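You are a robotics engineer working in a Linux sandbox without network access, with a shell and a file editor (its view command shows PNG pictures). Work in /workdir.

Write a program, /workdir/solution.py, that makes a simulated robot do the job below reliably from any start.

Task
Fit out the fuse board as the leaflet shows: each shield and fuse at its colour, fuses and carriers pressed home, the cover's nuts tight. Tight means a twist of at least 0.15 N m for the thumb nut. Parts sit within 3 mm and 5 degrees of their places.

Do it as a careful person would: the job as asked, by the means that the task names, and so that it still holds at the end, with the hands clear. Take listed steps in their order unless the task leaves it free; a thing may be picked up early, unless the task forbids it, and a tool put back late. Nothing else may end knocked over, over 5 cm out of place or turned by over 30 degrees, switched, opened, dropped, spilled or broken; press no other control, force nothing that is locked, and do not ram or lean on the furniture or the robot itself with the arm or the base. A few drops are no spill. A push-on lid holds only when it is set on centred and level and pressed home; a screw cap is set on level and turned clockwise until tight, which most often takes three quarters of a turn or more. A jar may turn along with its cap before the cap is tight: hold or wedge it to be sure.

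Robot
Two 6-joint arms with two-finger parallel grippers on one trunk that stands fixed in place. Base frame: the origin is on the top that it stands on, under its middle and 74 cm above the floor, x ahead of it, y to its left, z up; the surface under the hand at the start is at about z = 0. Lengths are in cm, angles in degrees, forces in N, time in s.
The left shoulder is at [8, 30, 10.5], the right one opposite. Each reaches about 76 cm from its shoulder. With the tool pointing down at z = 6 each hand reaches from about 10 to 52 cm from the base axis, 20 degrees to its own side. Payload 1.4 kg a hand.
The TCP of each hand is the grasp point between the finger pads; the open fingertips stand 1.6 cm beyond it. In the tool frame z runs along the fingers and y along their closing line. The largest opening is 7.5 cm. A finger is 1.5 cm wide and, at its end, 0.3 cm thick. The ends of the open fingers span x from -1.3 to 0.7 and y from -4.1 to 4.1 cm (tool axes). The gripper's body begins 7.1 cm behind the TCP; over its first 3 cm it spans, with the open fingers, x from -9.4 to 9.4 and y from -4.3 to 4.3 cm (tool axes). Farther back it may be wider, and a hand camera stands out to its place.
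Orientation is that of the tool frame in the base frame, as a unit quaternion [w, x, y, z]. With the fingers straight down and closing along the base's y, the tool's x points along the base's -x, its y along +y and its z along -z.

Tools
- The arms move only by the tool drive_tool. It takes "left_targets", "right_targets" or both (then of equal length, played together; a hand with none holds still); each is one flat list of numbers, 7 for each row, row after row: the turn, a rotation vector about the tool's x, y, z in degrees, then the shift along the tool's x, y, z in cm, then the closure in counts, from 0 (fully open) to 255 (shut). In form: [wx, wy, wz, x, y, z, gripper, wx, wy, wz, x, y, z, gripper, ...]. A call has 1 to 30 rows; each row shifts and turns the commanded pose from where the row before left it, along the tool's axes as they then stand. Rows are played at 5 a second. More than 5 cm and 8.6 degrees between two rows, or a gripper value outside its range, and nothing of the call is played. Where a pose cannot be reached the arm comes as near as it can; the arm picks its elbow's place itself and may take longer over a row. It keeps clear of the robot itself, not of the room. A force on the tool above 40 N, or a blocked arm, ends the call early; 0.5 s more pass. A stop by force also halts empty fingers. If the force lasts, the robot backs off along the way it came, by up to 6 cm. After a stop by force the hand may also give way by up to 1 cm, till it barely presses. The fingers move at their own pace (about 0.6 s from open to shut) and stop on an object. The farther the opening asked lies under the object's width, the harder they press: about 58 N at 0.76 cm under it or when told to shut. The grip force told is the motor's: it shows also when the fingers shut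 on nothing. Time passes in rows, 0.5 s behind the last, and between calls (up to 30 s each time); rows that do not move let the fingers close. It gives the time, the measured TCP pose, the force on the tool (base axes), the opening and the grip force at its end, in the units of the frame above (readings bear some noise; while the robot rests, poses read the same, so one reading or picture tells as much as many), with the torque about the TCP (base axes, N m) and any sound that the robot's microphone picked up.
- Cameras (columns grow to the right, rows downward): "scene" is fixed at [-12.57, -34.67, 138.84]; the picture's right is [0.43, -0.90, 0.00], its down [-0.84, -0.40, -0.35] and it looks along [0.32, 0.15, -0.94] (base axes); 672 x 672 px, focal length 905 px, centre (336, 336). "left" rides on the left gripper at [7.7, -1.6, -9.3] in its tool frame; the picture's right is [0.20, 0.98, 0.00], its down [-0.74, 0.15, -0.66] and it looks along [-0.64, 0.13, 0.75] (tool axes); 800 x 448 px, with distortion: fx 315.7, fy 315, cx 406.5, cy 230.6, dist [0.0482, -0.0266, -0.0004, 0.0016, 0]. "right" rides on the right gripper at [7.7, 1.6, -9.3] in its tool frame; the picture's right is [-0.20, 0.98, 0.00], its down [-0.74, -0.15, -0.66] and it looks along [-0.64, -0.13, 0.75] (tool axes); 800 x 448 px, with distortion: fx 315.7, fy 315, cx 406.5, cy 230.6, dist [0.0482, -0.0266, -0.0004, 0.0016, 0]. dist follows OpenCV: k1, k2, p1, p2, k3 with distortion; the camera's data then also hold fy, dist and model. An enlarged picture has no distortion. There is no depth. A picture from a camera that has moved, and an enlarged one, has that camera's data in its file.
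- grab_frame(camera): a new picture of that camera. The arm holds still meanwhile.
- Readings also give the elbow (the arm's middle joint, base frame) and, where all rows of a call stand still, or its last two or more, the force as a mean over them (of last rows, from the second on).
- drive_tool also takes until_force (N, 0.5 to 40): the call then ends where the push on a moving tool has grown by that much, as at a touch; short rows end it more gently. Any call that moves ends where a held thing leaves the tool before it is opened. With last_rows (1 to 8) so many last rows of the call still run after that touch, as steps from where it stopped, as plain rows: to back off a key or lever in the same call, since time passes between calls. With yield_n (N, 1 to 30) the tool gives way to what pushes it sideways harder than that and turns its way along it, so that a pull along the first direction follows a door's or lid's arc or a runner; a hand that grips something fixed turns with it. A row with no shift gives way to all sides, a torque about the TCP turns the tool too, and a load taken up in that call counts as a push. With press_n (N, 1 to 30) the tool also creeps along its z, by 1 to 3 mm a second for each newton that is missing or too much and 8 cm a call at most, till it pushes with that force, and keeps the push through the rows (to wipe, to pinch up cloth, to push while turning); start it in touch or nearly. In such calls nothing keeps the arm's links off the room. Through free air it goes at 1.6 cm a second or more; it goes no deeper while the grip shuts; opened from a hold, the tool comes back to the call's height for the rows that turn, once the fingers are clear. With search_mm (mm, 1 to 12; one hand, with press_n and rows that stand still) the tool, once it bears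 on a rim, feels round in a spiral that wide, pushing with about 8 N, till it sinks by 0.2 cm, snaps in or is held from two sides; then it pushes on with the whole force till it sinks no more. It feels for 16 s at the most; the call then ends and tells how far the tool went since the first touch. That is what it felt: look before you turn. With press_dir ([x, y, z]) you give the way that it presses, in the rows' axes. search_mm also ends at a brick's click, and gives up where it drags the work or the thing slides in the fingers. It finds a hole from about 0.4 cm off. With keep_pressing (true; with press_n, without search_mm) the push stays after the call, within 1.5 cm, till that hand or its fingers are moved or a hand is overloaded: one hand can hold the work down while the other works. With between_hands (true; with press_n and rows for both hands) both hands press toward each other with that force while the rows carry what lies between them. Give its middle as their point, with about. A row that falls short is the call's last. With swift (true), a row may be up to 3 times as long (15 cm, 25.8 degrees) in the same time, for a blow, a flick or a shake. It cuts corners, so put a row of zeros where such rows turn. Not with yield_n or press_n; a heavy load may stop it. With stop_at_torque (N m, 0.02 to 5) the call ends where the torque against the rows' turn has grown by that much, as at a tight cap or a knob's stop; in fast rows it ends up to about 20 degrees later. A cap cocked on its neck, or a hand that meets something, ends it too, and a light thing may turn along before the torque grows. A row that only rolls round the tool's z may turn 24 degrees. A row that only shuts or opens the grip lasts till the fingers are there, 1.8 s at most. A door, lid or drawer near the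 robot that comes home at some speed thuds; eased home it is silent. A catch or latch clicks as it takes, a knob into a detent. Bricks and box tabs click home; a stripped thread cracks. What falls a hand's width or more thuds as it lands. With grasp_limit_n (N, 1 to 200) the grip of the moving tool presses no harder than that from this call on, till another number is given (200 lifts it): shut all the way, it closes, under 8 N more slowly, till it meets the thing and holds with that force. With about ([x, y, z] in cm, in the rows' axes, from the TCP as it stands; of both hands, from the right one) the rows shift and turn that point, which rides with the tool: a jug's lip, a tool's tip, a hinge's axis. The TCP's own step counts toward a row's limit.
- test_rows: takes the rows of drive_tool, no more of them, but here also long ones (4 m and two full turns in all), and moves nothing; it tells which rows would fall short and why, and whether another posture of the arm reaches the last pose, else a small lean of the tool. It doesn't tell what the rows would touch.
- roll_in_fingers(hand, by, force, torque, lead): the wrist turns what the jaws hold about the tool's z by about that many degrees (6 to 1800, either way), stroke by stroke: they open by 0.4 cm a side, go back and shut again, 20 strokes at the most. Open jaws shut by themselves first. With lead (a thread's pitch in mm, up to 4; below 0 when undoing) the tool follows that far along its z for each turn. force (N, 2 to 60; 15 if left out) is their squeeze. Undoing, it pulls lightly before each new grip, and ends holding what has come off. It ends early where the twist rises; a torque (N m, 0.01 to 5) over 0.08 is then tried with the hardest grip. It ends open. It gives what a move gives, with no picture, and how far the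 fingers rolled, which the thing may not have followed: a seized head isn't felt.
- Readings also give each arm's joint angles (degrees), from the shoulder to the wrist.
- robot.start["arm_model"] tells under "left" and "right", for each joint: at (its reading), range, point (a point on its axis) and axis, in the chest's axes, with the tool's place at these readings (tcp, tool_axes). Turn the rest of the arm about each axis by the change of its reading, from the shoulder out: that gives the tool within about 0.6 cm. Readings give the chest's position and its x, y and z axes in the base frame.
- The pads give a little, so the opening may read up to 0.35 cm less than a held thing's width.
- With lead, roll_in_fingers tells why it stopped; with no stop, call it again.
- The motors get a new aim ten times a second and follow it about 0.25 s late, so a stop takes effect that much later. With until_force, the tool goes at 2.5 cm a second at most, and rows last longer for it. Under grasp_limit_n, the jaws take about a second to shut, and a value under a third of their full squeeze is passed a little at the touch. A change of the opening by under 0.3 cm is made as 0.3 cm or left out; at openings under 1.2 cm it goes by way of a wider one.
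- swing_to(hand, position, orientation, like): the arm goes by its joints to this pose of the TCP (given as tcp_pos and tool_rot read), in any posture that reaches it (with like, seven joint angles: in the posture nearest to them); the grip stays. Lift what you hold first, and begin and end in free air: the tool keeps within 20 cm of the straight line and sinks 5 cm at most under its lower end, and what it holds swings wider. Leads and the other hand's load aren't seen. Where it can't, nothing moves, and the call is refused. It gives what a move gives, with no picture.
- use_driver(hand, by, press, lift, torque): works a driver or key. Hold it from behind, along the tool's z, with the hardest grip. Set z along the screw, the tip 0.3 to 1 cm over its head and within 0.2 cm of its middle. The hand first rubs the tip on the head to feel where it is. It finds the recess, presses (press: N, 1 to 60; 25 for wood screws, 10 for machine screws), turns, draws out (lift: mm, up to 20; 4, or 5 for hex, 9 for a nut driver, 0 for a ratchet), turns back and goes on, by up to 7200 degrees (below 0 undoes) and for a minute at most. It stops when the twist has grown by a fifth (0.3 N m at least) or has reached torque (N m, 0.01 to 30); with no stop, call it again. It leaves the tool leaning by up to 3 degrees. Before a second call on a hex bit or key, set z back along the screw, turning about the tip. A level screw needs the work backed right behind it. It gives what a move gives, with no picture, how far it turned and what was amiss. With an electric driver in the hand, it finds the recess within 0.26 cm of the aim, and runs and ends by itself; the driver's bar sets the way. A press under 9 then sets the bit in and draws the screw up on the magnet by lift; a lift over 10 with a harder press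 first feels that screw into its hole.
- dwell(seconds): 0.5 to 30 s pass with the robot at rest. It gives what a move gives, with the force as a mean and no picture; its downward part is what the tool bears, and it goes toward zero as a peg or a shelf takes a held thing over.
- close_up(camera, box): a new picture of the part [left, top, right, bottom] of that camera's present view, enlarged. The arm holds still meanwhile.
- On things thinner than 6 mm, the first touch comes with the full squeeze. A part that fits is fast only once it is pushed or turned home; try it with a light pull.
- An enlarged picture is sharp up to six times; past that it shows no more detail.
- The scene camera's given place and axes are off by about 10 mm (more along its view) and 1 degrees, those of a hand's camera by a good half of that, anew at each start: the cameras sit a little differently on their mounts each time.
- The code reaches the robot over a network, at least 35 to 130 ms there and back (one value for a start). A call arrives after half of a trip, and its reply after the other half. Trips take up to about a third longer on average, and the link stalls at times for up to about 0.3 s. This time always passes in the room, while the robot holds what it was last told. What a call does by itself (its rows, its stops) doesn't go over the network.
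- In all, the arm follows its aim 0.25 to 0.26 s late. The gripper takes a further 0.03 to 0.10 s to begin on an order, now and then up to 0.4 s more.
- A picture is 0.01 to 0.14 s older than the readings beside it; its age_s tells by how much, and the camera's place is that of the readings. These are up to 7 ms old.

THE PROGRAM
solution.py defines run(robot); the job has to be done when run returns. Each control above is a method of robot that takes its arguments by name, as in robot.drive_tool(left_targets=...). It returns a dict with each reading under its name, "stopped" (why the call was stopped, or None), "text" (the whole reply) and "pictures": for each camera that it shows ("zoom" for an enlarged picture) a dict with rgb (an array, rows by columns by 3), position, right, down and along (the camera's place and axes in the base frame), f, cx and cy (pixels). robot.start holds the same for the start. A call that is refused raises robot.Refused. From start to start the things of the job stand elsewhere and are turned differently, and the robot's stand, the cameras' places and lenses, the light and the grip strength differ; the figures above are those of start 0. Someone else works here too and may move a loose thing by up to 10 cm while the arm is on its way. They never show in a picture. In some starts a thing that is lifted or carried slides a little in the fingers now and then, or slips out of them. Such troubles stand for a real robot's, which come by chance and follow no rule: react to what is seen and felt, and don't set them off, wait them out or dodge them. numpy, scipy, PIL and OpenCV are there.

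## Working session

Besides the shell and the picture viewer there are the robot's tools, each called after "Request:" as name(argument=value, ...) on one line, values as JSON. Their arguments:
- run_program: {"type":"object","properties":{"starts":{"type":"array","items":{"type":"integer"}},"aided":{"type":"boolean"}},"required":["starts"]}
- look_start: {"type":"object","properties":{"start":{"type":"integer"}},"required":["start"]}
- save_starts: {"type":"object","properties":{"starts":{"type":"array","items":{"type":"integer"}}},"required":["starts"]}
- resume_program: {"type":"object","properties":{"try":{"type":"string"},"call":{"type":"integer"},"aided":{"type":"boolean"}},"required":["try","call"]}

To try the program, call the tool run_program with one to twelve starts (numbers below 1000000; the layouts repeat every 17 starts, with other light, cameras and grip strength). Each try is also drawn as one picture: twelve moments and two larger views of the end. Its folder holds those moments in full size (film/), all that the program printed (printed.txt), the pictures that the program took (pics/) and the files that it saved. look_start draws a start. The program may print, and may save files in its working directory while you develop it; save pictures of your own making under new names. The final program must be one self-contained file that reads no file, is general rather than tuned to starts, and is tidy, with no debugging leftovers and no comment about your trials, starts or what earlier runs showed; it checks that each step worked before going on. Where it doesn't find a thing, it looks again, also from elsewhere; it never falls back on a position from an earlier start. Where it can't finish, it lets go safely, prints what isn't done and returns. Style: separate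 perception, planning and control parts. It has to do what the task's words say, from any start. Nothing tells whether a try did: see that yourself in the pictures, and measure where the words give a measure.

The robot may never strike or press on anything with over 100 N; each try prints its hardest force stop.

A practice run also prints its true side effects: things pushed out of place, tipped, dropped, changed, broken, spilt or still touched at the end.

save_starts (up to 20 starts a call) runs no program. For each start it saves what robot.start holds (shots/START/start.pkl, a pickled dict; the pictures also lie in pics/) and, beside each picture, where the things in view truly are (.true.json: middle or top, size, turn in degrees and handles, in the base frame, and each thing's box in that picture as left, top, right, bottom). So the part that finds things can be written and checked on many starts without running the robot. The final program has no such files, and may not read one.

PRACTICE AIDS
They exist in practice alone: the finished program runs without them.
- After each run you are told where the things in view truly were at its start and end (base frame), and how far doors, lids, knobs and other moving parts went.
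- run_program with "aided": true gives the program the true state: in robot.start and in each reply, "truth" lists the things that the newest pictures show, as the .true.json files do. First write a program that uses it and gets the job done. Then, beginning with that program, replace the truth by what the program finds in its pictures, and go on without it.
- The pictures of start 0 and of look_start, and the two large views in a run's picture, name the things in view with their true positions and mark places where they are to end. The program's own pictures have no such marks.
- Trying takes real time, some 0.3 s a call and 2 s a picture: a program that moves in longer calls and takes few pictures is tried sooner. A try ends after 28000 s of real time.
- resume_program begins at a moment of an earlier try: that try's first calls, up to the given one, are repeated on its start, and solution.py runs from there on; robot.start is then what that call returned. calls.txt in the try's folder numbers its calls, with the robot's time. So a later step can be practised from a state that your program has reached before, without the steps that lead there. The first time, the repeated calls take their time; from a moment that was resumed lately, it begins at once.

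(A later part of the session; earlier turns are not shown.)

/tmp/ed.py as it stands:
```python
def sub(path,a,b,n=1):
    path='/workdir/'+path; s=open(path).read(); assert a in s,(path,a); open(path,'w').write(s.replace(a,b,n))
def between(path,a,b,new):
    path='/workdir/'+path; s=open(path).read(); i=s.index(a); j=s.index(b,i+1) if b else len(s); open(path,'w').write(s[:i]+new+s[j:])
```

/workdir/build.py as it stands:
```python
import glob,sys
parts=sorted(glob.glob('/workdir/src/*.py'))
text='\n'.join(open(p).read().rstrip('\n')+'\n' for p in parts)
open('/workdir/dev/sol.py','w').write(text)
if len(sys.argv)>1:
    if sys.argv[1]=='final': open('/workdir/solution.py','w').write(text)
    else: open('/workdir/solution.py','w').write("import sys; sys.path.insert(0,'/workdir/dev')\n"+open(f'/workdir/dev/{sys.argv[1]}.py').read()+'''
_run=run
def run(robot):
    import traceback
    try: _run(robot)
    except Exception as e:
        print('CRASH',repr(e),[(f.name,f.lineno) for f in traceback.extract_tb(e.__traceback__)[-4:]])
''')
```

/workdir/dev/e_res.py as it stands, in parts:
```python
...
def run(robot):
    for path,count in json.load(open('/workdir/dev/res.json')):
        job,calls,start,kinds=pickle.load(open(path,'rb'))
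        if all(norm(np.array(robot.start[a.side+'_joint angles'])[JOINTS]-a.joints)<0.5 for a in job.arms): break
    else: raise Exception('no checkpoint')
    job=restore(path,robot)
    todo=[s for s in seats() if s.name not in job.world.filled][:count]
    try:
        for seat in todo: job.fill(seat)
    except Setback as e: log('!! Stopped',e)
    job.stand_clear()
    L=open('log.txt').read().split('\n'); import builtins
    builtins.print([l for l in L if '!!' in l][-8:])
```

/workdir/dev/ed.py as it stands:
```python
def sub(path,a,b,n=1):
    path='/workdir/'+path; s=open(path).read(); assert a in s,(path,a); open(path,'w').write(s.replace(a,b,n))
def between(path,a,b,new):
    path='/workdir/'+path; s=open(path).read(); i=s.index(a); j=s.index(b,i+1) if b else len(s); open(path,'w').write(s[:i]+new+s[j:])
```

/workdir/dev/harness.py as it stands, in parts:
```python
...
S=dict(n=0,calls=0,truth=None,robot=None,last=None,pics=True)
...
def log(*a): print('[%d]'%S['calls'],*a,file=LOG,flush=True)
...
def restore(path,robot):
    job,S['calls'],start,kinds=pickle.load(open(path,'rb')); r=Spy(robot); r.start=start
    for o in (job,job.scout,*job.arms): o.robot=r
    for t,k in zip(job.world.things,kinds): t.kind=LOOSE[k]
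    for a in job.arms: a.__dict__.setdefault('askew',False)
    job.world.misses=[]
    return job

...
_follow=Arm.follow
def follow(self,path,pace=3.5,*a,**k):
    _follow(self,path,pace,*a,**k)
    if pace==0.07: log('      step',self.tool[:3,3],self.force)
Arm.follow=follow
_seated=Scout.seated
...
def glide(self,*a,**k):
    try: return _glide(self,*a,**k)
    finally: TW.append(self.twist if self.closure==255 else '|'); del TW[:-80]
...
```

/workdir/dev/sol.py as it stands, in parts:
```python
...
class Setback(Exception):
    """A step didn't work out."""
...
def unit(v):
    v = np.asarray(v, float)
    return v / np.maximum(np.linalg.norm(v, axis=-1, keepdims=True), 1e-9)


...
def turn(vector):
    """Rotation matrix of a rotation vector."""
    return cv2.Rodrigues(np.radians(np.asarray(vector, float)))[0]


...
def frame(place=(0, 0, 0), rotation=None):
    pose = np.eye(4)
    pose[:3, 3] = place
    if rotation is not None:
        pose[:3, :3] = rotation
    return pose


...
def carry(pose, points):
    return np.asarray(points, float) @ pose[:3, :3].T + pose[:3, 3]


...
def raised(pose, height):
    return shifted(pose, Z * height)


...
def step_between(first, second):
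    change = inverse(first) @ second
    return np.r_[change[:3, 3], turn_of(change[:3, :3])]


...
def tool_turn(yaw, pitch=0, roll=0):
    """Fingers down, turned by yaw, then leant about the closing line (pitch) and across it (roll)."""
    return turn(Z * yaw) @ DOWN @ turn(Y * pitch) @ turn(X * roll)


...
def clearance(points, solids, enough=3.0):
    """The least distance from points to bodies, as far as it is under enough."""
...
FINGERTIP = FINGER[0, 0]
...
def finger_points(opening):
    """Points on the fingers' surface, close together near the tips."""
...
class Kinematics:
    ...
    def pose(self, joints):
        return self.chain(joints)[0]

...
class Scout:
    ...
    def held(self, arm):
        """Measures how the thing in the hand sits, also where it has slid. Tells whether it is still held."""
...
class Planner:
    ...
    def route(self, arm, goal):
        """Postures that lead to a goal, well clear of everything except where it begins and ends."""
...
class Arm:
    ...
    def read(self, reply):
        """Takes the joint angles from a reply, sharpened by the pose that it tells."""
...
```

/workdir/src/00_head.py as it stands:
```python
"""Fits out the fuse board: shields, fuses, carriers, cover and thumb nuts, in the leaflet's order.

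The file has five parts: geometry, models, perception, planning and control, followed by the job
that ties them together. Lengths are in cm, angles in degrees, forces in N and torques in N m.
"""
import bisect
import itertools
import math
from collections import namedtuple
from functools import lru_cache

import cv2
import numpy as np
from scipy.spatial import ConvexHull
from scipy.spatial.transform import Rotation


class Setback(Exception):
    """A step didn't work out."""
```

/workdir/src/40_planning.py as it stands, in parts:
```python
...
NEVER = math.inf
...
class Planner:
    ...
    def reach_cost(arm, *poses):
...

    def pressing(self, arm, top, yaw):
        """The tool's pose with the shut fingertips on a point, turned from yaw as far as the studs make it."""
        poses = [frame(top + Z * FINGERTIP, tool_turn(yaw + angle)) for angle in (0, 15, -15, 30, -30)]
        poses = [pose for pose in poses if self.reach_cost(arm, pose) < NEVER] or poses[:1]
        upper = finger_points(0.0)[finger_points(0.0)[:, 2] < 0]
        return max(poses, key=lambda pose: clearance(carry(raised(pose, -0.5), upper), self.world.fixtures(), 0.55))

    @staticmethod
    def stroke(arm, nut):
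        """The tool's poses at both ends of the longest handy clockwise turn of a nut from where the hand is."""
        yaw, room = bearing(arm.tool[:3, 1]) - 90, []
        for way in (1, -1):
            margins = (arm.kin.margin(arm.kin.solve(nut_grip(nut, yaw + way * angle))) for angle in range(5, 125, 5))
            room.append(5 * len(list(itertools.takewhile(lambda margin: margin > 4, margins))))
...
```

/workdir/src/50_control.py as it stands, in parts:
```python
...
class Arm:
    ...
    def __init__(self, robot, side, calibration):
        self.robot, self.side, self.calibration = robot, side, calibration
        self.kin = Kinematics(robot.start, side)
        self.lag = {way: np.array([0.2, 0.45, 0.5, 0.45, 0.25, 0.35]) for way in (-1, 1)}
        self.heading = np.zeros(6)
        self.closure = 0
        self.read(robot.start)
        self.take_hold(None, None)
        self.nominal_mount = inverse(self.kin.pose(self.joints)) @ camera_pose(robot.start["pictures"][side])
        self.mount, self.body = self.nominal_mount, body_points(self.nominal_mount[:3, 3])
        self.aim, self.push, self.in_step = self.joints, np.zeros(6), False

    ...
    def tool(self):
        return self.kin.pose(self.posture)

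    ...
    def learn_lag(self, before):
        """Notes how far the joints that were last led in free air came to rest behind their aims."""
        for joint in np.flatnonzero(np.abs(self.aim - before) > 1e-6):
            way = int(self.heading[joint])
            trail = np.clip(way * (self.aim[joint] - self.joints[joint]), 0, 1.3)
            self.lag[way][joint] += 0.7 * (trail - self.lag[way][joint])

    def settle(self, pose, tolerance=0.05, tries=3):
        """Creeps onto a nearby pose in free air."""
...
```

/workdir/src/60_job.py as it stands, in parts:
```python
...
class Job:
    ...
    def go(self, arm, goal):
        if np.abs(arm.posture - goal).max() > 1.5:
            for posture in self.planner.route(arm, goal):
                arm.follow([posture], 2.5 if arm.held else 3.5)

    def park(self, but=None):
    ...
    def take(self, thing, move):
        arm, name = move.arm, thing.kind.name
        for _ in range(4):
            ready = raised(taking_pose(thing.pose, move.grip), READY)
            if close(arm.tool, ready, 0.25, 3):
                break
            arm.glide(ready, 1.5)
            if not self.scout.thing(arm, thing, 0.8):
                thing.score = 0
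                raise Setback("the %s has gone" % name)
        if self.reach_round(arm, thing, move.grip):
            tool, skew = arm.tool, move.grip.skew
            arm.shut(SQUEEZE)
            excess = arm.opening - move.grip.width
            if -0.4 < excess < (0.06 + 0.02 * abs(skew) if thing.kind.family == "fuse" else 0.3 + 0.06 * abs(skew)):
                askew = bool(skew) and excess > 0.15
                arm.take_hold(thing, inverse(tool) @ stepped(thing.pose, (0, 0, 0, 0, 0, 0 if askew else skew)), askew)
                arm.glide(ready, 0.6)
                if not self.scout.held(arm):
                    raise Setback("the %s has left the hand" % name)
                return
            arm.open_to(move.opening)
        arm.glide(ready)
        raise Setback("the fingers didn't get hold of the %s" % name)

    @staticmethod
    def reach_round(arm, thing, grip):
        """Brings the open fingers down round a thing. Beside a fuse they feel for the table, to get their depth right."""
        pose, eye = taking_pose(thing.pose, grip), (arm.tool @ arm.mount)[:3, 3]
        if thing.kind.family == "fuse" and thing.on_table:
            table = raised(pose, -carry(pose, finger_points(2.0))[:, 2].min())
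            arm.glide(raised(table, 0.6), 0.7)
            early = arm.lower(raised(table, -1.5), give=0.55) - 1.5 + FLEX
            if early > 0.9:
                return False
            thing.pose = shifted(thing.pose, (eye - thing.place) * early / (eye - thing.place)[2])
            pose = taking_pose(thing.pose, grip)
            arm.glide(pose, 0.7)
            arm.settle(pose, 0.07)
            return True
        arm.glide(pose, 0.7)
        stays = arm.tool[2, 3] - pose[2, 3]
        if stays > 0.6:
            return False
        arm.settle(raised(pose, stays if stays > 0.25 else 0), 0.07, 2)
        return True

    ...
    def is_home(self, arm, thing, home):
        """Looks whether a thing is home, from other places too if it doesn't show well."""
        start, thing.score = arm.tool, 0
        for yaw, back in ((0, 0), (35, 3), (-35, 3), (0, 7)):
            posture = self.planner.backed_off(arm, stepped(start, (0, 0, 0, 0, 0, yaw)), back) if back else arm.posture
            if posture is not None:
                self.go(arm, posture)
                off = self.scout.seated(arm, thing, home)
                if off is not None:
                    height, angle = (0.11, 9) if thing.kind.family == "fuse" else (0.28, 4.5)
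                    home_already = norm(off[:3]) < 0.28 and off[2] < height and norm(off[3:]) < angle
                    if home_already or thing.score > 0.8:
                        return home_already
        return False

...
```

```bash
cd /workdir && cat lg.sh; ./lg.sh 059_start100 55 80 230 40; ./lg.sh 059_start101 135 152 230 40
```

```text
#!/bin/bash
# lg.sh run from to [width]
awk -v a=$2 -v b=$3 -F'[][]' '$2>=a && $2<=b' /workdir/runs/$1/log.txt | grep -v "board [lr]" | sed 's/  */ /g; s/\[ /[/g' | cut -c1-${4:-170} | head -${5:-45}
[56] observe 18.2s cover [46.7, 1.8, 2.6] 0.94; carrier [32.2, 4.8, 1.6] 0.93; carrier [16.5, 7.0, 1.6] 0.87; carrier [9.4, 3.1, 1.6] 0.86; white shield [43.8, 56.2, 0.5] 0.96; blue shield [47.6, 41.3, 0.5] 0.86; red shield [48.8,
[56] observe 8.3s rest [20.1, 53.8, 1.4] 0.97; nut [11.6, 59.6, 0.7] 0.92; red fuse [19.7, 64.7, 0.6] 0.93
[56] known [('cover', [46.7, 1.8, 2.6], np.float64(0.94)), ('carrier', [32.2, 4.8, 1.6], np.float64(0.93)), ('carrier', [16.5, 7.0, 1.6], np.float64(0.87)), ('carrier', [9.4, 3.1, 1.6], np.float64(0.86)), ('white shield', [43.8, 5
[56] checkpoint survey
[56] == white shield t 79
[56] choose white shield [43.84 56.19 0.5 ] left cost 0.4 open 6.9 skew 0 lean 5 direct
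[59] observe 0.5s 
[60] thing l 0.97 [44.3 56. 0.98] slope 0.7 yaw 94.1 white shield -> [44.21 55.96 0.5 ] 0 94 0.97
[62] thing l 0.95 [44.25 55.86 0.48] slope 0.4 yaw 94.0 white shield -> [44.24 55.88 0.48] 0 94 0.95
[64] thing l 0.93 [44.27 55.9 0.53] slope 0.3 yaw 93.9 white shield -> [44.25 55.91 0.5 ] 0 94 0.93
[66] thing l 0.95 [44.25 55.93 0.47] slope 0.4 yaw 94.1 white shield -> [44.23 55.95 0.48] 0 94 0.95
[68] thing l 0.94 [44.22 55.92 0.44] slope 0.4 yaw 94.0 white shield -> [44.22 55.94 0.46] 0 94 0.94
[69] .. drive_tool sound: None stopped: stopped in row 5 (left hand): the force on the tool passed its limit at 40 N (the readings are from after the stop); the commanded pose is now the measured one [0.1, -0.9, 1.2] [0.4, 0.2, -0
[69] !! Trying again: the left arm stopped: stopped in row 5 (left hand): the force on the tool passed its limit at 40 N (the readings are from after the stop); the commanded pose is now the measured one
[71] choose white shield [44.22 55.94 0.46] left cost 1.7 open 6.9 skew 0 lean 20 direct
[74] observe 0.7s 
[75] thing l 0.94 [44.13 55.98 0.47] slope 0.4 yaw 94.0 white shield -> [44.14 55.97 0.47] 0 94 0.94
[77] thing l 0.95 [44.14 55.95 0.51] slope 0.5 yaw 94.2 white shield -> [44.15 55.92 0.5 ] 0 94 0.95
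[79] thing l 0.94 [44.17 55.97 0.43] slope 0.5 yaw 94.2 white shield -> [44.18 55.96 0.45] 0 94 0.94
[138] seated r 0.96 [30.73 -25.36 4.73] slope 0.2 yaw 89.1 
[138] >> seated white shield [0. 0.08 0.03 0.22 -0.04 0.18] [([32.4, -24.9, 4.7], 90.0, 0, [4.2, 5.2])]
[138] checkpoint whiteshield
[138] == blue shield t 0
[138] choose blue shield [36.36 -14.11 0.5 ] right cost 1.4 open 6.9 skew 0 lean 10 direct
[144] observe 0.6s white fuse [41.2, -9.4, 1.1] 0.71
[145] thing r 0.91 [36.18 -14.1 0.3 ] slope 0.0 yaw 68.6 blue shield -> [36.15 -14.13 0.38] 0 69 0.91
[147] thing r 0.90 [36.07 -14.12 0.35] slope 0.2 yaw 68.6 blue shield -> [36.06 -14.13 0.4 ] 0 69 0.90
[149] !! Trying again: the fingers didn't get hold of the blue shield
[150] choose blue shield [36.06 -14.13 0.4 ] right cost 0.9 open 4.5 skew 0 lean 10 relay
```

```bash
cd /workdir && python3 - <<'P'
import sys; sys.path.insert(0,'/workdir/dev')
from ed import *
f='src/50_control.py'
sub(f,"""        self.lag = {way: np.array([0.2, 0.45, 0.5, 0.45, 0.25, 0.35]) for way in (-1, 1)}
""","""        self.usual_lag = {way: np.array([0.2, 0.45, 0.5, 0.45, 0.25, 0.35]) for way in (-1, 1)}
        self.lag = copy.deepcopy(self.usual_lag)
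""")
sub(f,"""            trail = np.clip(way * (self.aim[joint] - self.joints[joint]), 0, 1.3)
            self.lag[way][joint] += 0.7 * (trail - self.lag[way][joint])
""","""            trail = np.clip(way * (self.aim[joint] - self.joints[joint]), -0.3, 1.4)
            for lag, gain in ((self.lag[way], 0.7), (self.usual_lag[way], 0.04)):
                lag[joint] += gain * (trail - lag[joint])

    def traverse(self, route):
        \"\"\"Goes a long way through free air, to where the joints will trail differently.\"\"\"
        self.lag, before = copy.deepcopy(self.usual_lag), self.aim
        for posture in route:
            self.follow([posture], 2.5 if self.held else 3.5)
        self.learn_lag(before)
""")
sub('src/00_head.py',"import bisect\n","import bisect\nimport copy\n")
f='src/60_job.py'
sub(f,"""            for posture in self.planner.route(arm, goal):
                arm.follow([posture], 2.5 if arm.held else 3.5)
""","""            arm.traverse(self.planner.route(arm, goal))
""")
sub(f,"""            arm.glide(ready, 1.5)
""","""            arm.settle(ready, 0.15, 2)
""")
sub(f,"""            arm.glide(raised(table, 0.6), 0.7)
""","""            arm.settle(raised(table, 0.7), 0.1, 1)
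""")
sub(f,"""        arm.glide(pose, 0.7)
        stays =""","""        arm.settle(raised(pose, 1.2), 0.1, 1)
        arm.glide(pose, 0.35)
        stays =""")
sub('dev/harness.py',"    for a in job.arms: a.__dict__.setdefault('askew',False)\n","    for a in job.arms: a.__dict__.setdefault('askew',False); a.__dict__.setdefault('usual_lag',{way: np.array([0.2, 0.45, 0.5, 0.45, 0.25, 0.35]) for way in (-1, 1)})\n")
sub('dev/harness.py',"""    _follow(self,path,pace,*a,**k)
    if pace==0.07: log('      step',self.tool[:3,3],self.force)
""","""    a0,j0=self.aim+self.push,self.joints
    _follow(self,path,pace,*a,**k)
    with open('lag.pkl','ab') as fh: pickle.dump((S['calls'],self.side,a0,j0,self.aim,self.joints,self.heading,self.held.kind.name if self.held else None,[sys._getframe(i).f_code.co_name for i in range(1,6)],step_between(self.kin.pose(path[-1]),self.tool)),fh)
""")
P
./lg.sh 059_start101 395 470 250 60 | grep -v "observe\|thing r" | tail -32
```

```text
[398] choose white fuse [29.71 0.4 0.32] right cost 3.7 open 3.3 skew 0 lean 0 direct
[402] choose white fuse [29.76 0.14 0.51] right cost 4.7 open 1.2 skew 0 lean 0 relay
[406] choose white fuse [29.51 0.1 0.32] right cost 6.8 open 2.9 skew 0 lean 5 direct
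[417] lower 1.46 z 1.63 F [-1.3 1.6 6.6] w 2.88
[422] shut z 1.83 F [-0.44 -1.19 0.33] w 2.18
[424] held r 0.86 [29.38 0.13 2.14] slope 0.5 yaw 160.6 grip [-0.01 -0. 1.5 0. 4.93 -0. ] w 2.18
[433] held r 0.80 [31.05 -25.48 8.33] slope 5.0 yaw -90.8 grip [0.02 -0. 1.5 -0. 4.93 0. ] w 2.18
[439] held r 0.91 [30.95 -25.51 7.66] slope 4.8 yaw -90.6 grip [-0.01 -0. 1.5 -0. 4.93 0. ] w 2.18
[447] lower 1.03 z 8.31 F [0.4 -1.9 6.2] w 2.18
[451] held r 0.86 [31.04 -25.02 7.8 ] slope 5.2 yaw -90.9 grip [0.07 0.03 1.39 -0. 4.93 0. ] w 2.18
[461] press z 8.12 F [0.85 1.85 15.75] w 2.18
[462] press z 8.34 F [1.59 0.63 1.29] w 2.18
[465] seated r 0.94 [30.91 -25.26 6.9 ] slope 6.5 yaw -85.6 
[465] >> seated white fuse [0. -0.02 0.46 6.66 -0. 5.31] [([32.4, -24.9, 6.9], -93.0, 108, [6.5, 7.3])]
```

```bash
cd /workdir && ./lg.sh 059_start101 465 520 250 60 | head -24; grep -h ">> seated .* fuse" runs/05[5-9]*/log.txt | grep -v None | python3 -c "
import sys,re,numpy as np
rows={}
for l in sys.stdin:
    m=re.search(r'seated (\w+) fuse \[(.*?)\] \[\(\[(.*?)\], (.*?), (.*?), \[(.*?)\]',l)
    if not m: continue
    o=np.array(m[2].split(),float); z=float(m[3].split(',')[2]); ft=[float(x) for x in m[6].split(',')]
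    home={'white':6.5,'blue':6.7,'red':6.8,'green':7.0}[m[1]]
    rows.setdefault((m[1],z<=home+.01),[]).append(np.r_[o,z])
np.set_printoptions(precision=2,suppress=True)
for k,v in sorted(rows.items()):
    v=np.array(v); print(k,len(v),'z',v[:,2].min(),v[:,2].max(),'tilt',np.sort(np.abs(v[:,3]))[-4:],'yaw',np.sort(np.abs(v[:,5]))[-4:], 'xy',np.abs(v[:,:2]).max())
"
```

```text
[465] seated r 0.94 [30.91 -25.26 6.9 ] slope 6.5 yaw -85.6 
[465] >> seated white fuse [0. -0.02 0.46 6.66 -0. 5.31] [([32.4, -24.9, 6.9], -93.0, 108, [6.5, 7.3])]
[471] press z 8.02 F [1.65 0.3 20.08] w 0.0
[472] press z 7.75 F [1.63 0.7 24.08] w 0.0
[473] press z 8.33 F [2.02 -0.55 5.43] w 0.0
[478] seated r 0.87 [30.95 -25.21 6.46] slope 7.7 yaw -86.1 
[478] >> seated white fuse [-0. -0.03 0.01 7.75 -0. 4.87] [([32.4, -24.9, 6.5], -90.0, 105, [6.1, 6.8])]
[483] press z 7.64 F [2.1 2.22 23.97] w 0.1
[484] press z 7.55 F [1.05 1.91 30.29] w 0.1
[485] press z 8.28 F [0.25 0.46 6.35] w 0.1
[490] seated r 0.85 [30.96 -25.24 6.46] slope 7.8 yaw -85.8 
[490] >> seated white fuse [-0. -0.03 0.02 7.87 -0. 5.17] [([32.4, -24.9, 6.5], -90.0, 104, [6.1, 6.8])]
[496] press z 7.62 F [1.42 1.65 23.13] w 0.0
[497] press z 7.53 F [1.57 1.29 31.14] w 0.0
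[498] press z 8.25 F [-0.41 -0.16 7.32] w 0.0
[503] seated r 0.85 [30.93 -25.21 6.46] slope 8.1 yaw -85.9 
[503] >> seated white fuse [-0. -0.03 0.02 8.21 -0. 5.06] [([32.4, -24.9, 6.5], -89.0, 105, [6.1, 6.8])]
[503] !! Trying again: the white fuse isn't home
[504] choose white fuse [30.93 -25.21 6.46] right cost 2.0 open 3.9 skew 0 lean 8 relay
[507] observe 0.0s 
[508] thing r 0.91 [30.85 -25.03 6.66] slope 10.3 yaw 84.3 white fuse -> [30.85 -25.03 6.66] 10 84 0.80
[510] thing r 0.89 [30.9 -25.05 6.68] slope 7.4 yaw 93.9 white fuse -> [30.76 -25.37 6.17] 0 89 0.78
[512] thing r 0.95 [30.86 -25.57 6. ] slope 0.0 yaw 89.0 white fuse -> [30.87 -25.46 6.17] 0 89 0.95
[516] shut z 7.71 F [-1.1 -1.01 -0.08] w 2.62
('blue', False) 9 z 0.11 0.45 tilt [5.31 5.36 5.85 6.13] yaw [4.02 4.05 4.28 6.92] xy 0.08
('blue', True) 13 z 0.0 0.02 tilt [5.46 5.52 5.73 5.9 ] yaw [3.32 3.5  3.62 3.87] xy 0.07
('green', False) 13 z 0.07 0.66 tilt [4.33 5.36 5.91 6.38] yaw [3.03 3.09 3.21 3.23] xy 0.11
('green', True) 12 z -0.01 0.08 tilt [3.86 3.9  4.17 4.52] yaw [2.61 2.61 2.63 2.68] xy 0.09
('red', False) 11 z 0.09 0.37 tilt [5.02 5.18 5.35 5.39] yaw [3.55 3.59 3.72 3.89] xy 0.09
('red', True) 11 z 0.01 0.05 tilt [5.11 5.21 5.23 5.49] yaw [2.96 3.06 3.11 3.28] xy 0.07
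('white', False) 18 z 0.15 0.46 tilt [8.02 8.14 8.35 8.97] yaw [5.32 5.37 5.57 6.63] xy 0.11
('white', True) 15 z -0.02 0.03 tilt [7.75 7.87 7.95 8.21] yaw [4.85 4.87 5.06 5.17] xy 0.05
```

```bash
cd /workdir && python3 - <<'P'
import sys; sys.path.insert(0,'/workdir/dev')
from ed import *
sub('src/60_job.py',"(0.11, 9) if","(0.11, 14) if")
P
./lg.sh 059_start97 56 70 170 9; echo; ./lg.sh 059_start97 748 765 170 9; echo; ./lg.sh 059_start98 258 275 170 10; echo;  ./lg.sh 059_start98 385 410 200 12
```

```text
[56] observe 29.9s rest [21.8, 24.6, 1.2] 0.97; cover [48.2, -29.6, 2.6] 0.95; carrier [30.2, -36.4, 1.6] 0.97; carrier [31.5, -23.9, 1.6] 0.95; carrier [17.6, -44.1, 1.6
[56] observe 11.8s 
[56] known [('rest', [21.8, 24.6, 1.2], np.float64(0.97)), ('cover', [48.2, -29.6, 2.6], np.float64(0.95)), ('carrier', [30.2, -36.4, 1.6], np.float64(0.97)), ('carrier',
[56] checkpoint survey
[56] == white shield t 74
[56] choose white shield [44.76 29.98 0.5 ] left cost 0.3 open 6.9 skew 0 lean 0 direct
[59] observe 0.8s 
[60] thing l 0.97 [45.06 29.68 0.23] slope 1.1 yaw 135.2 white shield -> [45.12 29.7 0.5 ] 0 135 0.97
[62] thing l 0.00 [45.12 29.7 0.5 ] slope 0.0 yaw 135.2 white shield -> [45.12 29.7 0.5 ] 0 135 0.97

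[752] lower 0.80 z 9.55 F [1.5 3.6 3.2] w 4.59
[753] press z 8.49 F [-1.43 0.3 22.62] w 4.59
[754] press z 8.37 F [-0.91 0.6 26.24] w 4.59
[755] press z 8.86 F [-0.53 0.87 5.53] w 4.59
[757] !! Trying again: the right arm can't reach along a line
[761] choose carrier [31.91 5.64 6.84] left cost 0.7 open 6.2 skew 0 lean 5 direct
[764] observe 1.1s 
[765] thing l 0.82 [31.99 6.18 7.31] slope 1.4 yaw 90.5 carrier -> [31.99 6.18 7.31] 0 90 0.82

[259] thing r 0.95 [41.66 -7.73 0.11] slope 4.1 yaw 42.8 white fuse -> [41.54 -7.83 0.32] 0 40 0.86
[265] lower 1.52 z 1.70 F [2.7 2.8 6.7] w 3.84
[270] shut z 2.28 F [-0.55 -0.4 0. ] w 0.0
[272] !! Trying again: the fingers didn't get hold of the white fuse
[273] choose white fuse [41.49 -7.86 0.41] right cost 0.5 open 2.2 skew 0 lean 0 relay

[385] observe 0.2s 
[386] thing r 0.92 [11.28 -7.53 0.43] slope 3.8 yaw 127.7 blue fuse -> [11.24 -7.52 0.52] 0 127 0.91
[387] choose blue fuse [11.24 -7.52 0.52] right cost 7.8 open 3.6 skew 0 lean 10 direct
[389] observe 0.2s 
[390] thing r 0.92 [11.28 -7.55 0.35] slope 2.1 yaw 127.3 blue fuse -> [11.24 -7.51 0.52] 0 127 0.91
[392] thing r 0.94 [11.19 -7.54 0.44] slope 0.0 yaw 126.8 blue fuse -> [11.18 -7.51 0.52] 0 127 0.94
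[394] thing r 0.94 [11.21 -7.57 0.44] slope 0.0 yaw 126.7 blue fuse -> [11.19 -7.53 0.52] 0 127 0.94
[397] lower 2.30 z 2.51 F [-0.5 -1.6 8.3] w 3.54
[401] .. drive_tool sound: None stopped: stopped in row 3 (right hand): the held thing left the tool; the commanded pose is now the measured one [0.6, 0.6, -0.3] [-0.5, -1.3, -0.8]
[401] !! Trying again: the right arm stopped: stopped in row 3 (right hand): the held thing left the tool; the commanded pose is now the measured one
[407] choose blue fuse [11.03 -7.2 1.39] left cost 0.9 open 2.0 skew 0 lean 0 relay
```

```bash
cd /workdir && ./lg.sh 059_start108 145 160 170 9; echo; ./lg.sh 059_start110 57 68 170 9; echo; ./lg.sh 059_start110 505 528 170 12
```

```text
[147] seated l 0.94 [32.14 -8.48 4.79] slope 0.3 yaw 89.0 
[147] >> seated blue shield [-0. -0.02 0. 0.2 -0.03 -0.03] [([32.5, -8.3, 4.7], -90.0, 0, [4.2, 5.2])]
[147] checkpoint blueshield
[147] == red shield t 0
[147] choose red shield [48.35 21.25 0.5 ] left cost 3.1 open 7.5 skew 20 lean 35 relay
[151] observe 1.9s red fuse [49.9, 20.8, 0.6] 0.20
[152] thing l 0.97 [48.21 21.48 -0.07] slope 0.7 yaw 103.9 red shield -> [48.57 21.41 0.21] 0 104 0.97
[152] choose red fuse [49.93 20.78 0.55] left cost 3.8 open 2.9 skew 0 lean 10 relay
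[156] observe 0.2s 

[59] observe 3.4s white fuse [34.8, 29.5, 1.3] 0.20
[60] thing l 0.97 [37.04 28.75 0.4 ] slope 0.3 yaw 87.4 white shield -> [37.03 28.76 0.47] 0 87 0.97
[60] choose white fuse [34.78 29.54 1.32] left cost 1.7 open 3.9 skew 0 lean 0 relay
[63] observe 1.5s 
[64] thing l 0.97 [36.92 28.56 0.5 ] slope 0.2 yaw 87.3 white shield -> [36.92 28.56 0.5 ] 0 87 0.97
[65] thing l 0.67 [34.3 27.91 1.62] slope 20.2 yaw 5.0 white fuse -> [34.78 29.54 1.32] 0 2 0.20
[65] !! Trying again: the white fuse isn't where it was
[66] choose white shield [36.92 28.56 0.5 ] left cost 0.3 open 6.9 skew 0 lean 5 direct

[509] seated l 0.89 [32.62 1.48 6.64] slope 5.2 yaw -92.5 
[509] >> seated blue fuse [0. -0.02 0.01 -5.24 -0. -2.86] [([32.5, 1.7, 6.7], -90.0, 102, [6.1, 7.3])]
[509] checkpoint bluefuse
[509] == red fuse t 0
[514] choose red fuse [23.85 28.02 1.22] left cost 1.2 open 2.9 skew 0 lean 3 relay
[517] observe 1.0s 
[518] thing l 0.91 [21.87 19.57 1.09] slope 0.4 yaw 63.8 rest -> [21.9 19.56 1.12] 0 64 0.91
[519] thing l 0.81 [23.97 28.09 1.32] slope 33.9 yaw 150.2 red fuse -> [23.98 28.1 1.34] 34 150 0.81
[522] thing l 0.87 [21.83 19.43 1.12] slope 0.4 yaw 63.5 rest -> [21.84 19.42 1.13] 0 63 0.87
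[523] thing l 0.94 [23.96 27.85 0.98] slope 23.0 yaw 150.2 red fuse -> [23.98 28.1 1.34] 34 150 0.81
[523] !! Trying again: the red fuse has gone
[525] observe 1.7s red fuse [24.0, 28.0, 1.0] 0.79
```

```bash
cd /workdir && python3 - <<'P'
import glob,re
v=[]
for f in sorted(glob.glob('runs/05[2-9]*/log.txt')):
    L=open(f).read().split('\n'); 
    for i,l in enumerate(L):
        if ' lower ' in l and i>0 and ' thing ' in L[i-1] and 'fuse' in L[i-1]:
            v.append((round(float(l.split()[2])-1.5+.07,2),f[5:17],l.split()[0],'!!' in ''.join(L[i+1:i+4])))
v.sort(); print(len(v),[x[0] for x in v]); print(v[-6:])
P
cat src/10_geometry.py | sed -n 1,161p | grep -n "^def \|^class \|^[A-Z]" ; cat src/20_shape.py
```

```text
63 [-0.24, -0.16, -0.14, -0.14, -0.11, -0.1, -0.05, -0.03, -0.02, -0.02, -0.02, -0.0, 0.02, 0.03, 0.03, 0.04, 0.05, 0.08, 0.08, 0.09, 0.09, 0.1, 0.11, 0.14, 0.15, 0.16, 0.16, 0.17, 0.17, 0.18, 0.18, 0.19, 0.2, 0.2, 0.2, 0.2, 0.2, 0.22, 0.22, 0.23, 0.24, 0.26, 0.27, 0.27, 0.29, 0.3, 0.32, 0.32, 0.34, 0.34, 0.35, 0.37, 0.38, 0.4, 0.44, 0.48, 0.49, 0.5, 0.51, 0.53, 0.55, 0.61, 0.87]
[(0.5, '059_start98/', '[426]', False), (0.51, '059_start103', '[481]', False), (0.53, '059_start109', '[519]', False), (0.55, '058_start92/', '[292]', False), (0.61, '058_start92/', '[538]', False), (0.87, '059_start98/', '[397]', True)]
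6:X, Y, Z = np.eye(3)
7:DOWN = np.diag([-1.0, 1.0, -1.0])
10:def unit(v):
15:def dot(a, b):
19:def norm(v):
23:def wrap(angle, period=360):
27:def bearing(v):
31:def turn(vector):
36:def turn_of(rotation):
41:def squared_up(rotation):
46:def frame(place=(0, 0, 0), rotation=None):
54:def upright(place, yaw):
58:def inverse(pose):
62:def carry(pose, points):
66:def shifted(pose, shift):
70:def raised(pose, height):
74:def stepped(pose, step):
79:def step_between(first, second):
84:def close(first, second, distance, angle):
89:def blend(first, second, share):
93:def tool_turn(yaw, pitch=0, roll=0):
98:class Solid:
138:def circle(axis, count):
146:def hidden(solids, eye, points, grow=0.0):
153:def clearance(points, solids, enough=3.0):

# ======================================================================================
# Models: the shapes of the things and of the hand, and the arm's kinematics
# ======================================================================================

ANY = (0, 0, 0)
EDGE, PAINT, FLANK = 0, 1, 2
Outline = namedtuple("Outline", "index points outward")


class Shape:
    """A thing as a camera sees it: samples along its edges, and the bodies that it is made of.

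    A sample knows the normals of the two faces that meet in it, how round the edge is there, and
    which way the colour changes from the outside to the inside (ANY where that isn't known).
    """

    def __init__(self):
        self.solids = []
        self.table = np.zeros((0, 18))

    def add(self, points, along, face, side, radius, style, step, weight=1.0):
        parts = [(along, 3), (face, 3), (side, 3), (unit(step), 3), (radius, 1), (style, 1), (weight, 1)]
        columns = [np.broadcast_to(np.asarray(value, float), (len(points), width)) for value, width in parts]
        self.table = np.vstack([self.table, np.hstack([points] + columns)])
        self.points, self.along, self.face, self.side, self.step = np.split(self.table[:, :15], 5, axis=1)
        self.radius, self.style, self.weight = self.table[:, 15:].T

    def edge(self, start, end, face, side, count, step, radius=0.0, style=EDGE, weight=1.0):
        along = unit(np.subtract(end, start))
        points = np.linspace(start + along * 0.1, end - along * 0.1, count)
        self.add(points, along, face, side, radius, style, step, weight)

    def patch(self, low, high, z, counts, step, facing=1):
        """A level rectangle that is painted on a face or, facing inward (-1), cut out of it."""
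        for y, side in ((low[1], -Y), (high[1], Y)):
            self.edge((low[0], y, z), (high[0], y, z), Z, side * facing, counts[0], step, style=PAINT)
        for x, side in ((low[0], -X), (high[0], X)):
            self.edge((x, low[1], z), (x, high[1], z), Z, side * facing, counts[1], step, style=PAINT)

    def box(self, low, high, counts, step, radius=0.0, foot=True, solid=True, weight=1.0):
        low, high = np.array(low, float), np.array(high, float)
        if solid:
            self.solids.append(Solid.box(low + 0.25 * radius, high - 0.25 * radius))
        half, axes = (high - low) / 2 - radius, np.eye(3)
        for k, first, second in itertools.product(range(3), (-1, 1), (-1, 1)):
            face, side = axes[(k + 1) % 3] * first, axes[(k + 2) % 3] * second
            if counts[k] and (foot or (face + side)[2] >= 0):
                middle, reach = (low + high) / 2 + (face + side) * half, axes[k] * half
                self.edge(middle - reach, middle + reach, face, side, counts[k], step, radius, EDGE, weight)

    def rim(self, centre, axis, size, count, step, radius=0.0, style=EDGE, facing=1, weight=1.0):
        spokes = circle(axis, count)
        points = centre + spokes * (size - radius * facing) - axis * radius
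        self.add(points, np.cross(axis, spokes), axis, spokes * facing, radius, style, step, weight)

    def band(self, centre, axis, size, count, step):
        """A line round a rod where its colour changes."""
        spokes = circle(axis, count)
        self.add(centre + spokes * size, np.cross(axis, spokes), spokes, axis, 0, PAINT, step)

    def rod(self, start, end, size, count, step, weight=1.0):
        self.edge(start, end, ANY, ANY, count, step, size, FLANK, weight)
        self.edge(end, start, ANY, ANY, count, step, size, FLANK, weight)
        self.solids.append(Solid.rod(start, end, size))

    def outline(self, eye):
        """The samples that show as a contour from an eye, given in the shape's own frame."""
        sight = unit(eye - self.points)
        on_face, on_side = dot(sight, self.face), dot(sight, self.side)
        outward = unit(np.cross(self.along, sight))
        lean = np.where(self.style == PAINT, dot(outward, self.side), dot(outward, self.face + self.side))
        outward *= np.where((self.style != FLANK) & (lean < 0), -1, 1)[:, None]
        back = sight - self.along * dot(sight, self.along)[:, None]
        share = np.clip(self.radius / norm(eye) / np.maximum(np.linalg.norm(back, axis=1), 0.05), 0, 0.9)[:, None]
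        points = self.points + self.radius[:, None] * (outward * np.sqrt(1 - share ** 2) + unit(back) * share)
        contour = (np.maximum(on_face, on_side) > 0.05) & (np.minimum(on_face, on_side) <= 0)
        index = np.flatnonzero(np.select([self.style == EDGE, self.style == PAINT], [contour, on_face > 0.1], True))
        index = index[~hidden(self.solids, eye, points[index] + outward[index] * 0.03, -0.02)]
        return Outline(index, points[index], outward[index])

    def bodies(self, pose):
        return [solid.at(pose) for solid in self.solids]
```

```bash
cd /workdir && grep -l "left the tool\|has left the hand" runs/*/log.txt | while read f; do echo "$f: $(grep '!!.*\(left the tool\|has left the hand\)' $f | cut -d']' -f1 | tr '\n' ' ')"; done; ls runs | sed 's/.*_start//' | sort -n | uniq | wc -l; grep -n "!!\|^\[[0-9]*\] ==" runs/046_start69/log.txt | cut -c1-150 | tail -32
```

```text
runs/019_start30/log.txt: 
runs/027_start30/log.txt: [906 
runs/033_start30/log.txt: 
runs/038_start38/log.txt: [878 [907 
runs/038_start39/log.txt: [333 
runs/038_start43/log.txt: [1582 
runs/044_start71/log.txt: 
runs/046_start69/log.txt: [1008 
runs/059_start108/log.txt: 
runs/059_start110/log.txt: 
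runs/059_start98/log.txt: [401 
52
11:[56] == white shield t 75
31:[114] == blue shield t 0
48:[170] == red shield t 0
75:[267] == green shield t 0
119:[478] !! Trying again: the green shield won't go on
134:[536] == white fuse t 0
164:[613] == blue fuse t 0
169:[624] !! Trying again: the blue fuse has gone
203:[710] == red fuse t 0
242:[825] == green fuse t 0
272:[912] == white carrier t 0
301:[989] == blue carrier t 0
309:[1008] !! Trying again: the right arm stopped: stopped in row 4 (right hand): the held thing left the tool; the commanded pose is now the measured
331:[1074] == red carrier t 0
353:[1135] == green carrier t 0
360:[1154] !! Trying again: the carrier has gone
410:[1364] !! Trying again: the carrier won't go on
447:[1547] !! Trying again: the carrier won't go on
526:[1843] !! Trying again: the carrier won't go on
563:[2021] !! Trying again: the carrier won't go on
564:[2021] !! Stopped: the green carrier couldn't be fitted
568:[2035] !! Not done: green carrier, cover, left nut, right nut
```

```bash
cd /workdir && ./lg.sh 046_start69 989 1012 150 10;  ./lg.sh 046_start69 1135 1160 150 10; grep -h "left the tool" runs/059_start108/log.txt runs/059_start110/log.txt runs/044_start71/log.txt runs/019_start30/log.txt| cut -c1-150; ./lg.sh 038_start43 1570 1585 150 6; ./lg.sh 038_start39 320 335 150 6
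```

```text
[989] seated r 0.94 [32.37 -15.39 6.74] slope 0.3 yaw -90.8 
[989] >> seated carrier [0. 0.03 -0.01 0.41 -0.31 -0.31] [([32.5, -14.9, 6.8], 90.0, 0, [5.2, 8.4])]
[989] checkpoint whitecarrier
[989] == blue carrier t 0
[992] choose carrier [28.2 -49.91 1.59] right cost 0.1 open 6.2 skew 0 lean 0 direct
[995] observe 0.2s 
[996] thing r 0.97 [28.63 -50.64 1.8 ] slope 1.0 yaw 51.8 
[998] thing r 0.96 [28.62 -50.6 1.71] slope 0.8 yaw 51.7 
[1001] shut z 3.39 F [-0.73 0.13 0.06] w 4.6
[1003] held r 0.93 [28.55 -50.45 3.69] slope 1.0 yaw 51.8 grip [-0.06 -0.02 1.77 -0.05 -0.94 0.01] w 4.58
[1135] seated r 0.85 [32.24 -22.11 6.78] slope 1.3 yaw 90.0 
[1135] >> seated carrier [0. -0.01 0.04 -0.65 0.92 0.54] [([32.5, -21.7, 6.8], 90.0, 0, [5.2, 8.4])]
[1135] checkpoint redcarrier
[1135] == green carrier t 0
[1146] observe 4.2s carrier [36.5, -47.9, 1.6] 0.87
[1146] choose carrier [36.48 -47.9 1.59] right cost 0.3 open 6.2 skew 0 lean 0 direct
[1149] observe 0.7s 
[1150] thing r 0.80 [36.64 -48.24 1.49] slope 2.3 yaw -15.8 
[1152] thing r 0.74 [36.51 -48.11 1.68] slope 0.8 yaw -15.3 
[1154] thing r 0.60 [36.52 -48.11 1.71] slope 0.7 yaw -15.4 
[1441]    .. drive_tool sound: None stopped: stopped in row 20 (right hand): the held thing left the tool; the commanded pose is now the measured one 
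[1596]    .. drive_tool sound: None stopped: stopped in row 22 (right hand): the held thing left the tool; the commanded pose is now the measured one 
[1369]    .. drive_tool sound: None stopped: stopped in row 18 (right hand): the held thing left the tool; the commanded pose is now the measured one 
[376]    .. drive_tool sound: None stopped: stopped in row 5 (right hand): the held thing left the tool; the commanded pose is now the measured one
[1582] .. drive_tool sound: None stopped: stopped in row 16 (left hand): the held thing left the tool; the commanded pose is now the measured one [-1.
[1582] !! Trying again: the left arm stopped: stopped in row 16 (left hand): the held thing left the tool; the commanded pose is now the measured one
[1584] choose nut [33.44 2.46 10.49] left cost 1.1 open 3.7 skew 0 lean 14 relay
[325] press z 8.35 F [-0.95 -4.78 22.59]
[326] press z 8.78 F [-2.23 -4.88 4.53]
[329] seated r 0.35 [32.81 -24.43 6.55] slope 0.2 yaw -89.9 
[329] >> seated white fuse None [([32.3, -25.6, 7.5], 113.0, 46, [6.6, 8.3])]
[333] held r 0.57 [32.03 -22.32 6.89] slope 8.8 yaw -90.8 grip [-0.1 0.17 2.47 -0.09 -0.14 2.61] w 2.22
[333] !! Trying again: the white fuse has left the hand
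```

```bash
cd /workdir && python3 - <<'P'
import sys; sys.path.insert(0,'/workdir/dev')
from ed import *
sub('src/60_job.py',"if early > 0.9:","if early > 0.8:")
between('src/40_planning.py',"    def pressing(self","    @staticmethod\n    def stroke",'''    def pressing(self, arm, top, yaw):
        """The tool's pose with the shut fingertips on a point, turned and leaning as far as studs and reach make it."""
        aside = np.cross(Z, unit((arm.kin.foot - top) * (1, 1, 0)))
        for lean in (0, 7, 14, 21):
            rotations = [turn(aside * lean) @ tool_turn(yaw + angle) for angle in (0, 15, -15, 30, -30)]
            poses = [frame(top + rotation @ Z * -FINGERTIP, rotation) for rotation in rotations]
            poses = [pose for pose in poses if self.reach_cost(arm, pose, raised(pose, 1.5)) < NEVER]
            if poses:
                upper, fixtures = finger_points(0.0)[finger_points(0.0)[:, 2] < 0], self.world.fixtures()
                return max(poses, key=lambda pose: clearance(carry(raised(pose, -0.5), upper), fixtures, 0.55))
        raise Setback("the %s arm can't press there" % arm.side)

''')
P
grep -n "def stroke" -B3 src/40_planning.py | head; python3 build.py e_full; python3 lint.py; ls runs/059_start97/cp_*carrier*; ./lg.sh 059_start97 735 757 200 12
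```

```text
327-        raise Setback("the %s arm can't press there" % arm.side)
328-
329-    @staticmethod
330:    def stroke(arm, nut):
runs/059_start97/cp_bluecarrier.pkl
runs/059_start97/cp_greencarrier.pkl
runs/059_start97/cp_redcarrier.pkl
runs/059_start97/cp_whitecarrier.pkl
[739] held r 0.89 [31.96 5.79 10.78] slope 1.1 yaw -89.2 grip [0.18 0.04 2.02 21.56 -1.69 178.67] w 4.59
[743] held r 0.92 [31.93 5.69 10.11] slope 0.3 yaw -89.2 grip [0.18 0.04 2.03 21.37 -1.76 178.6 ] w 4.59
[752] lower 0.80 z 9.55 F [1.5 3.6 3.2] w 4.59
[753] press z 8.49 F [-1.43 0.3 22.62] w 4.59
[754] press z 8.37 F [-0.91 0.6 26.24] w 4.59
[755] press z 8.86 F [-0.53 0.87 5.53] w 4.59
[757] !! Trying again: the right arm can't reach along a line
```

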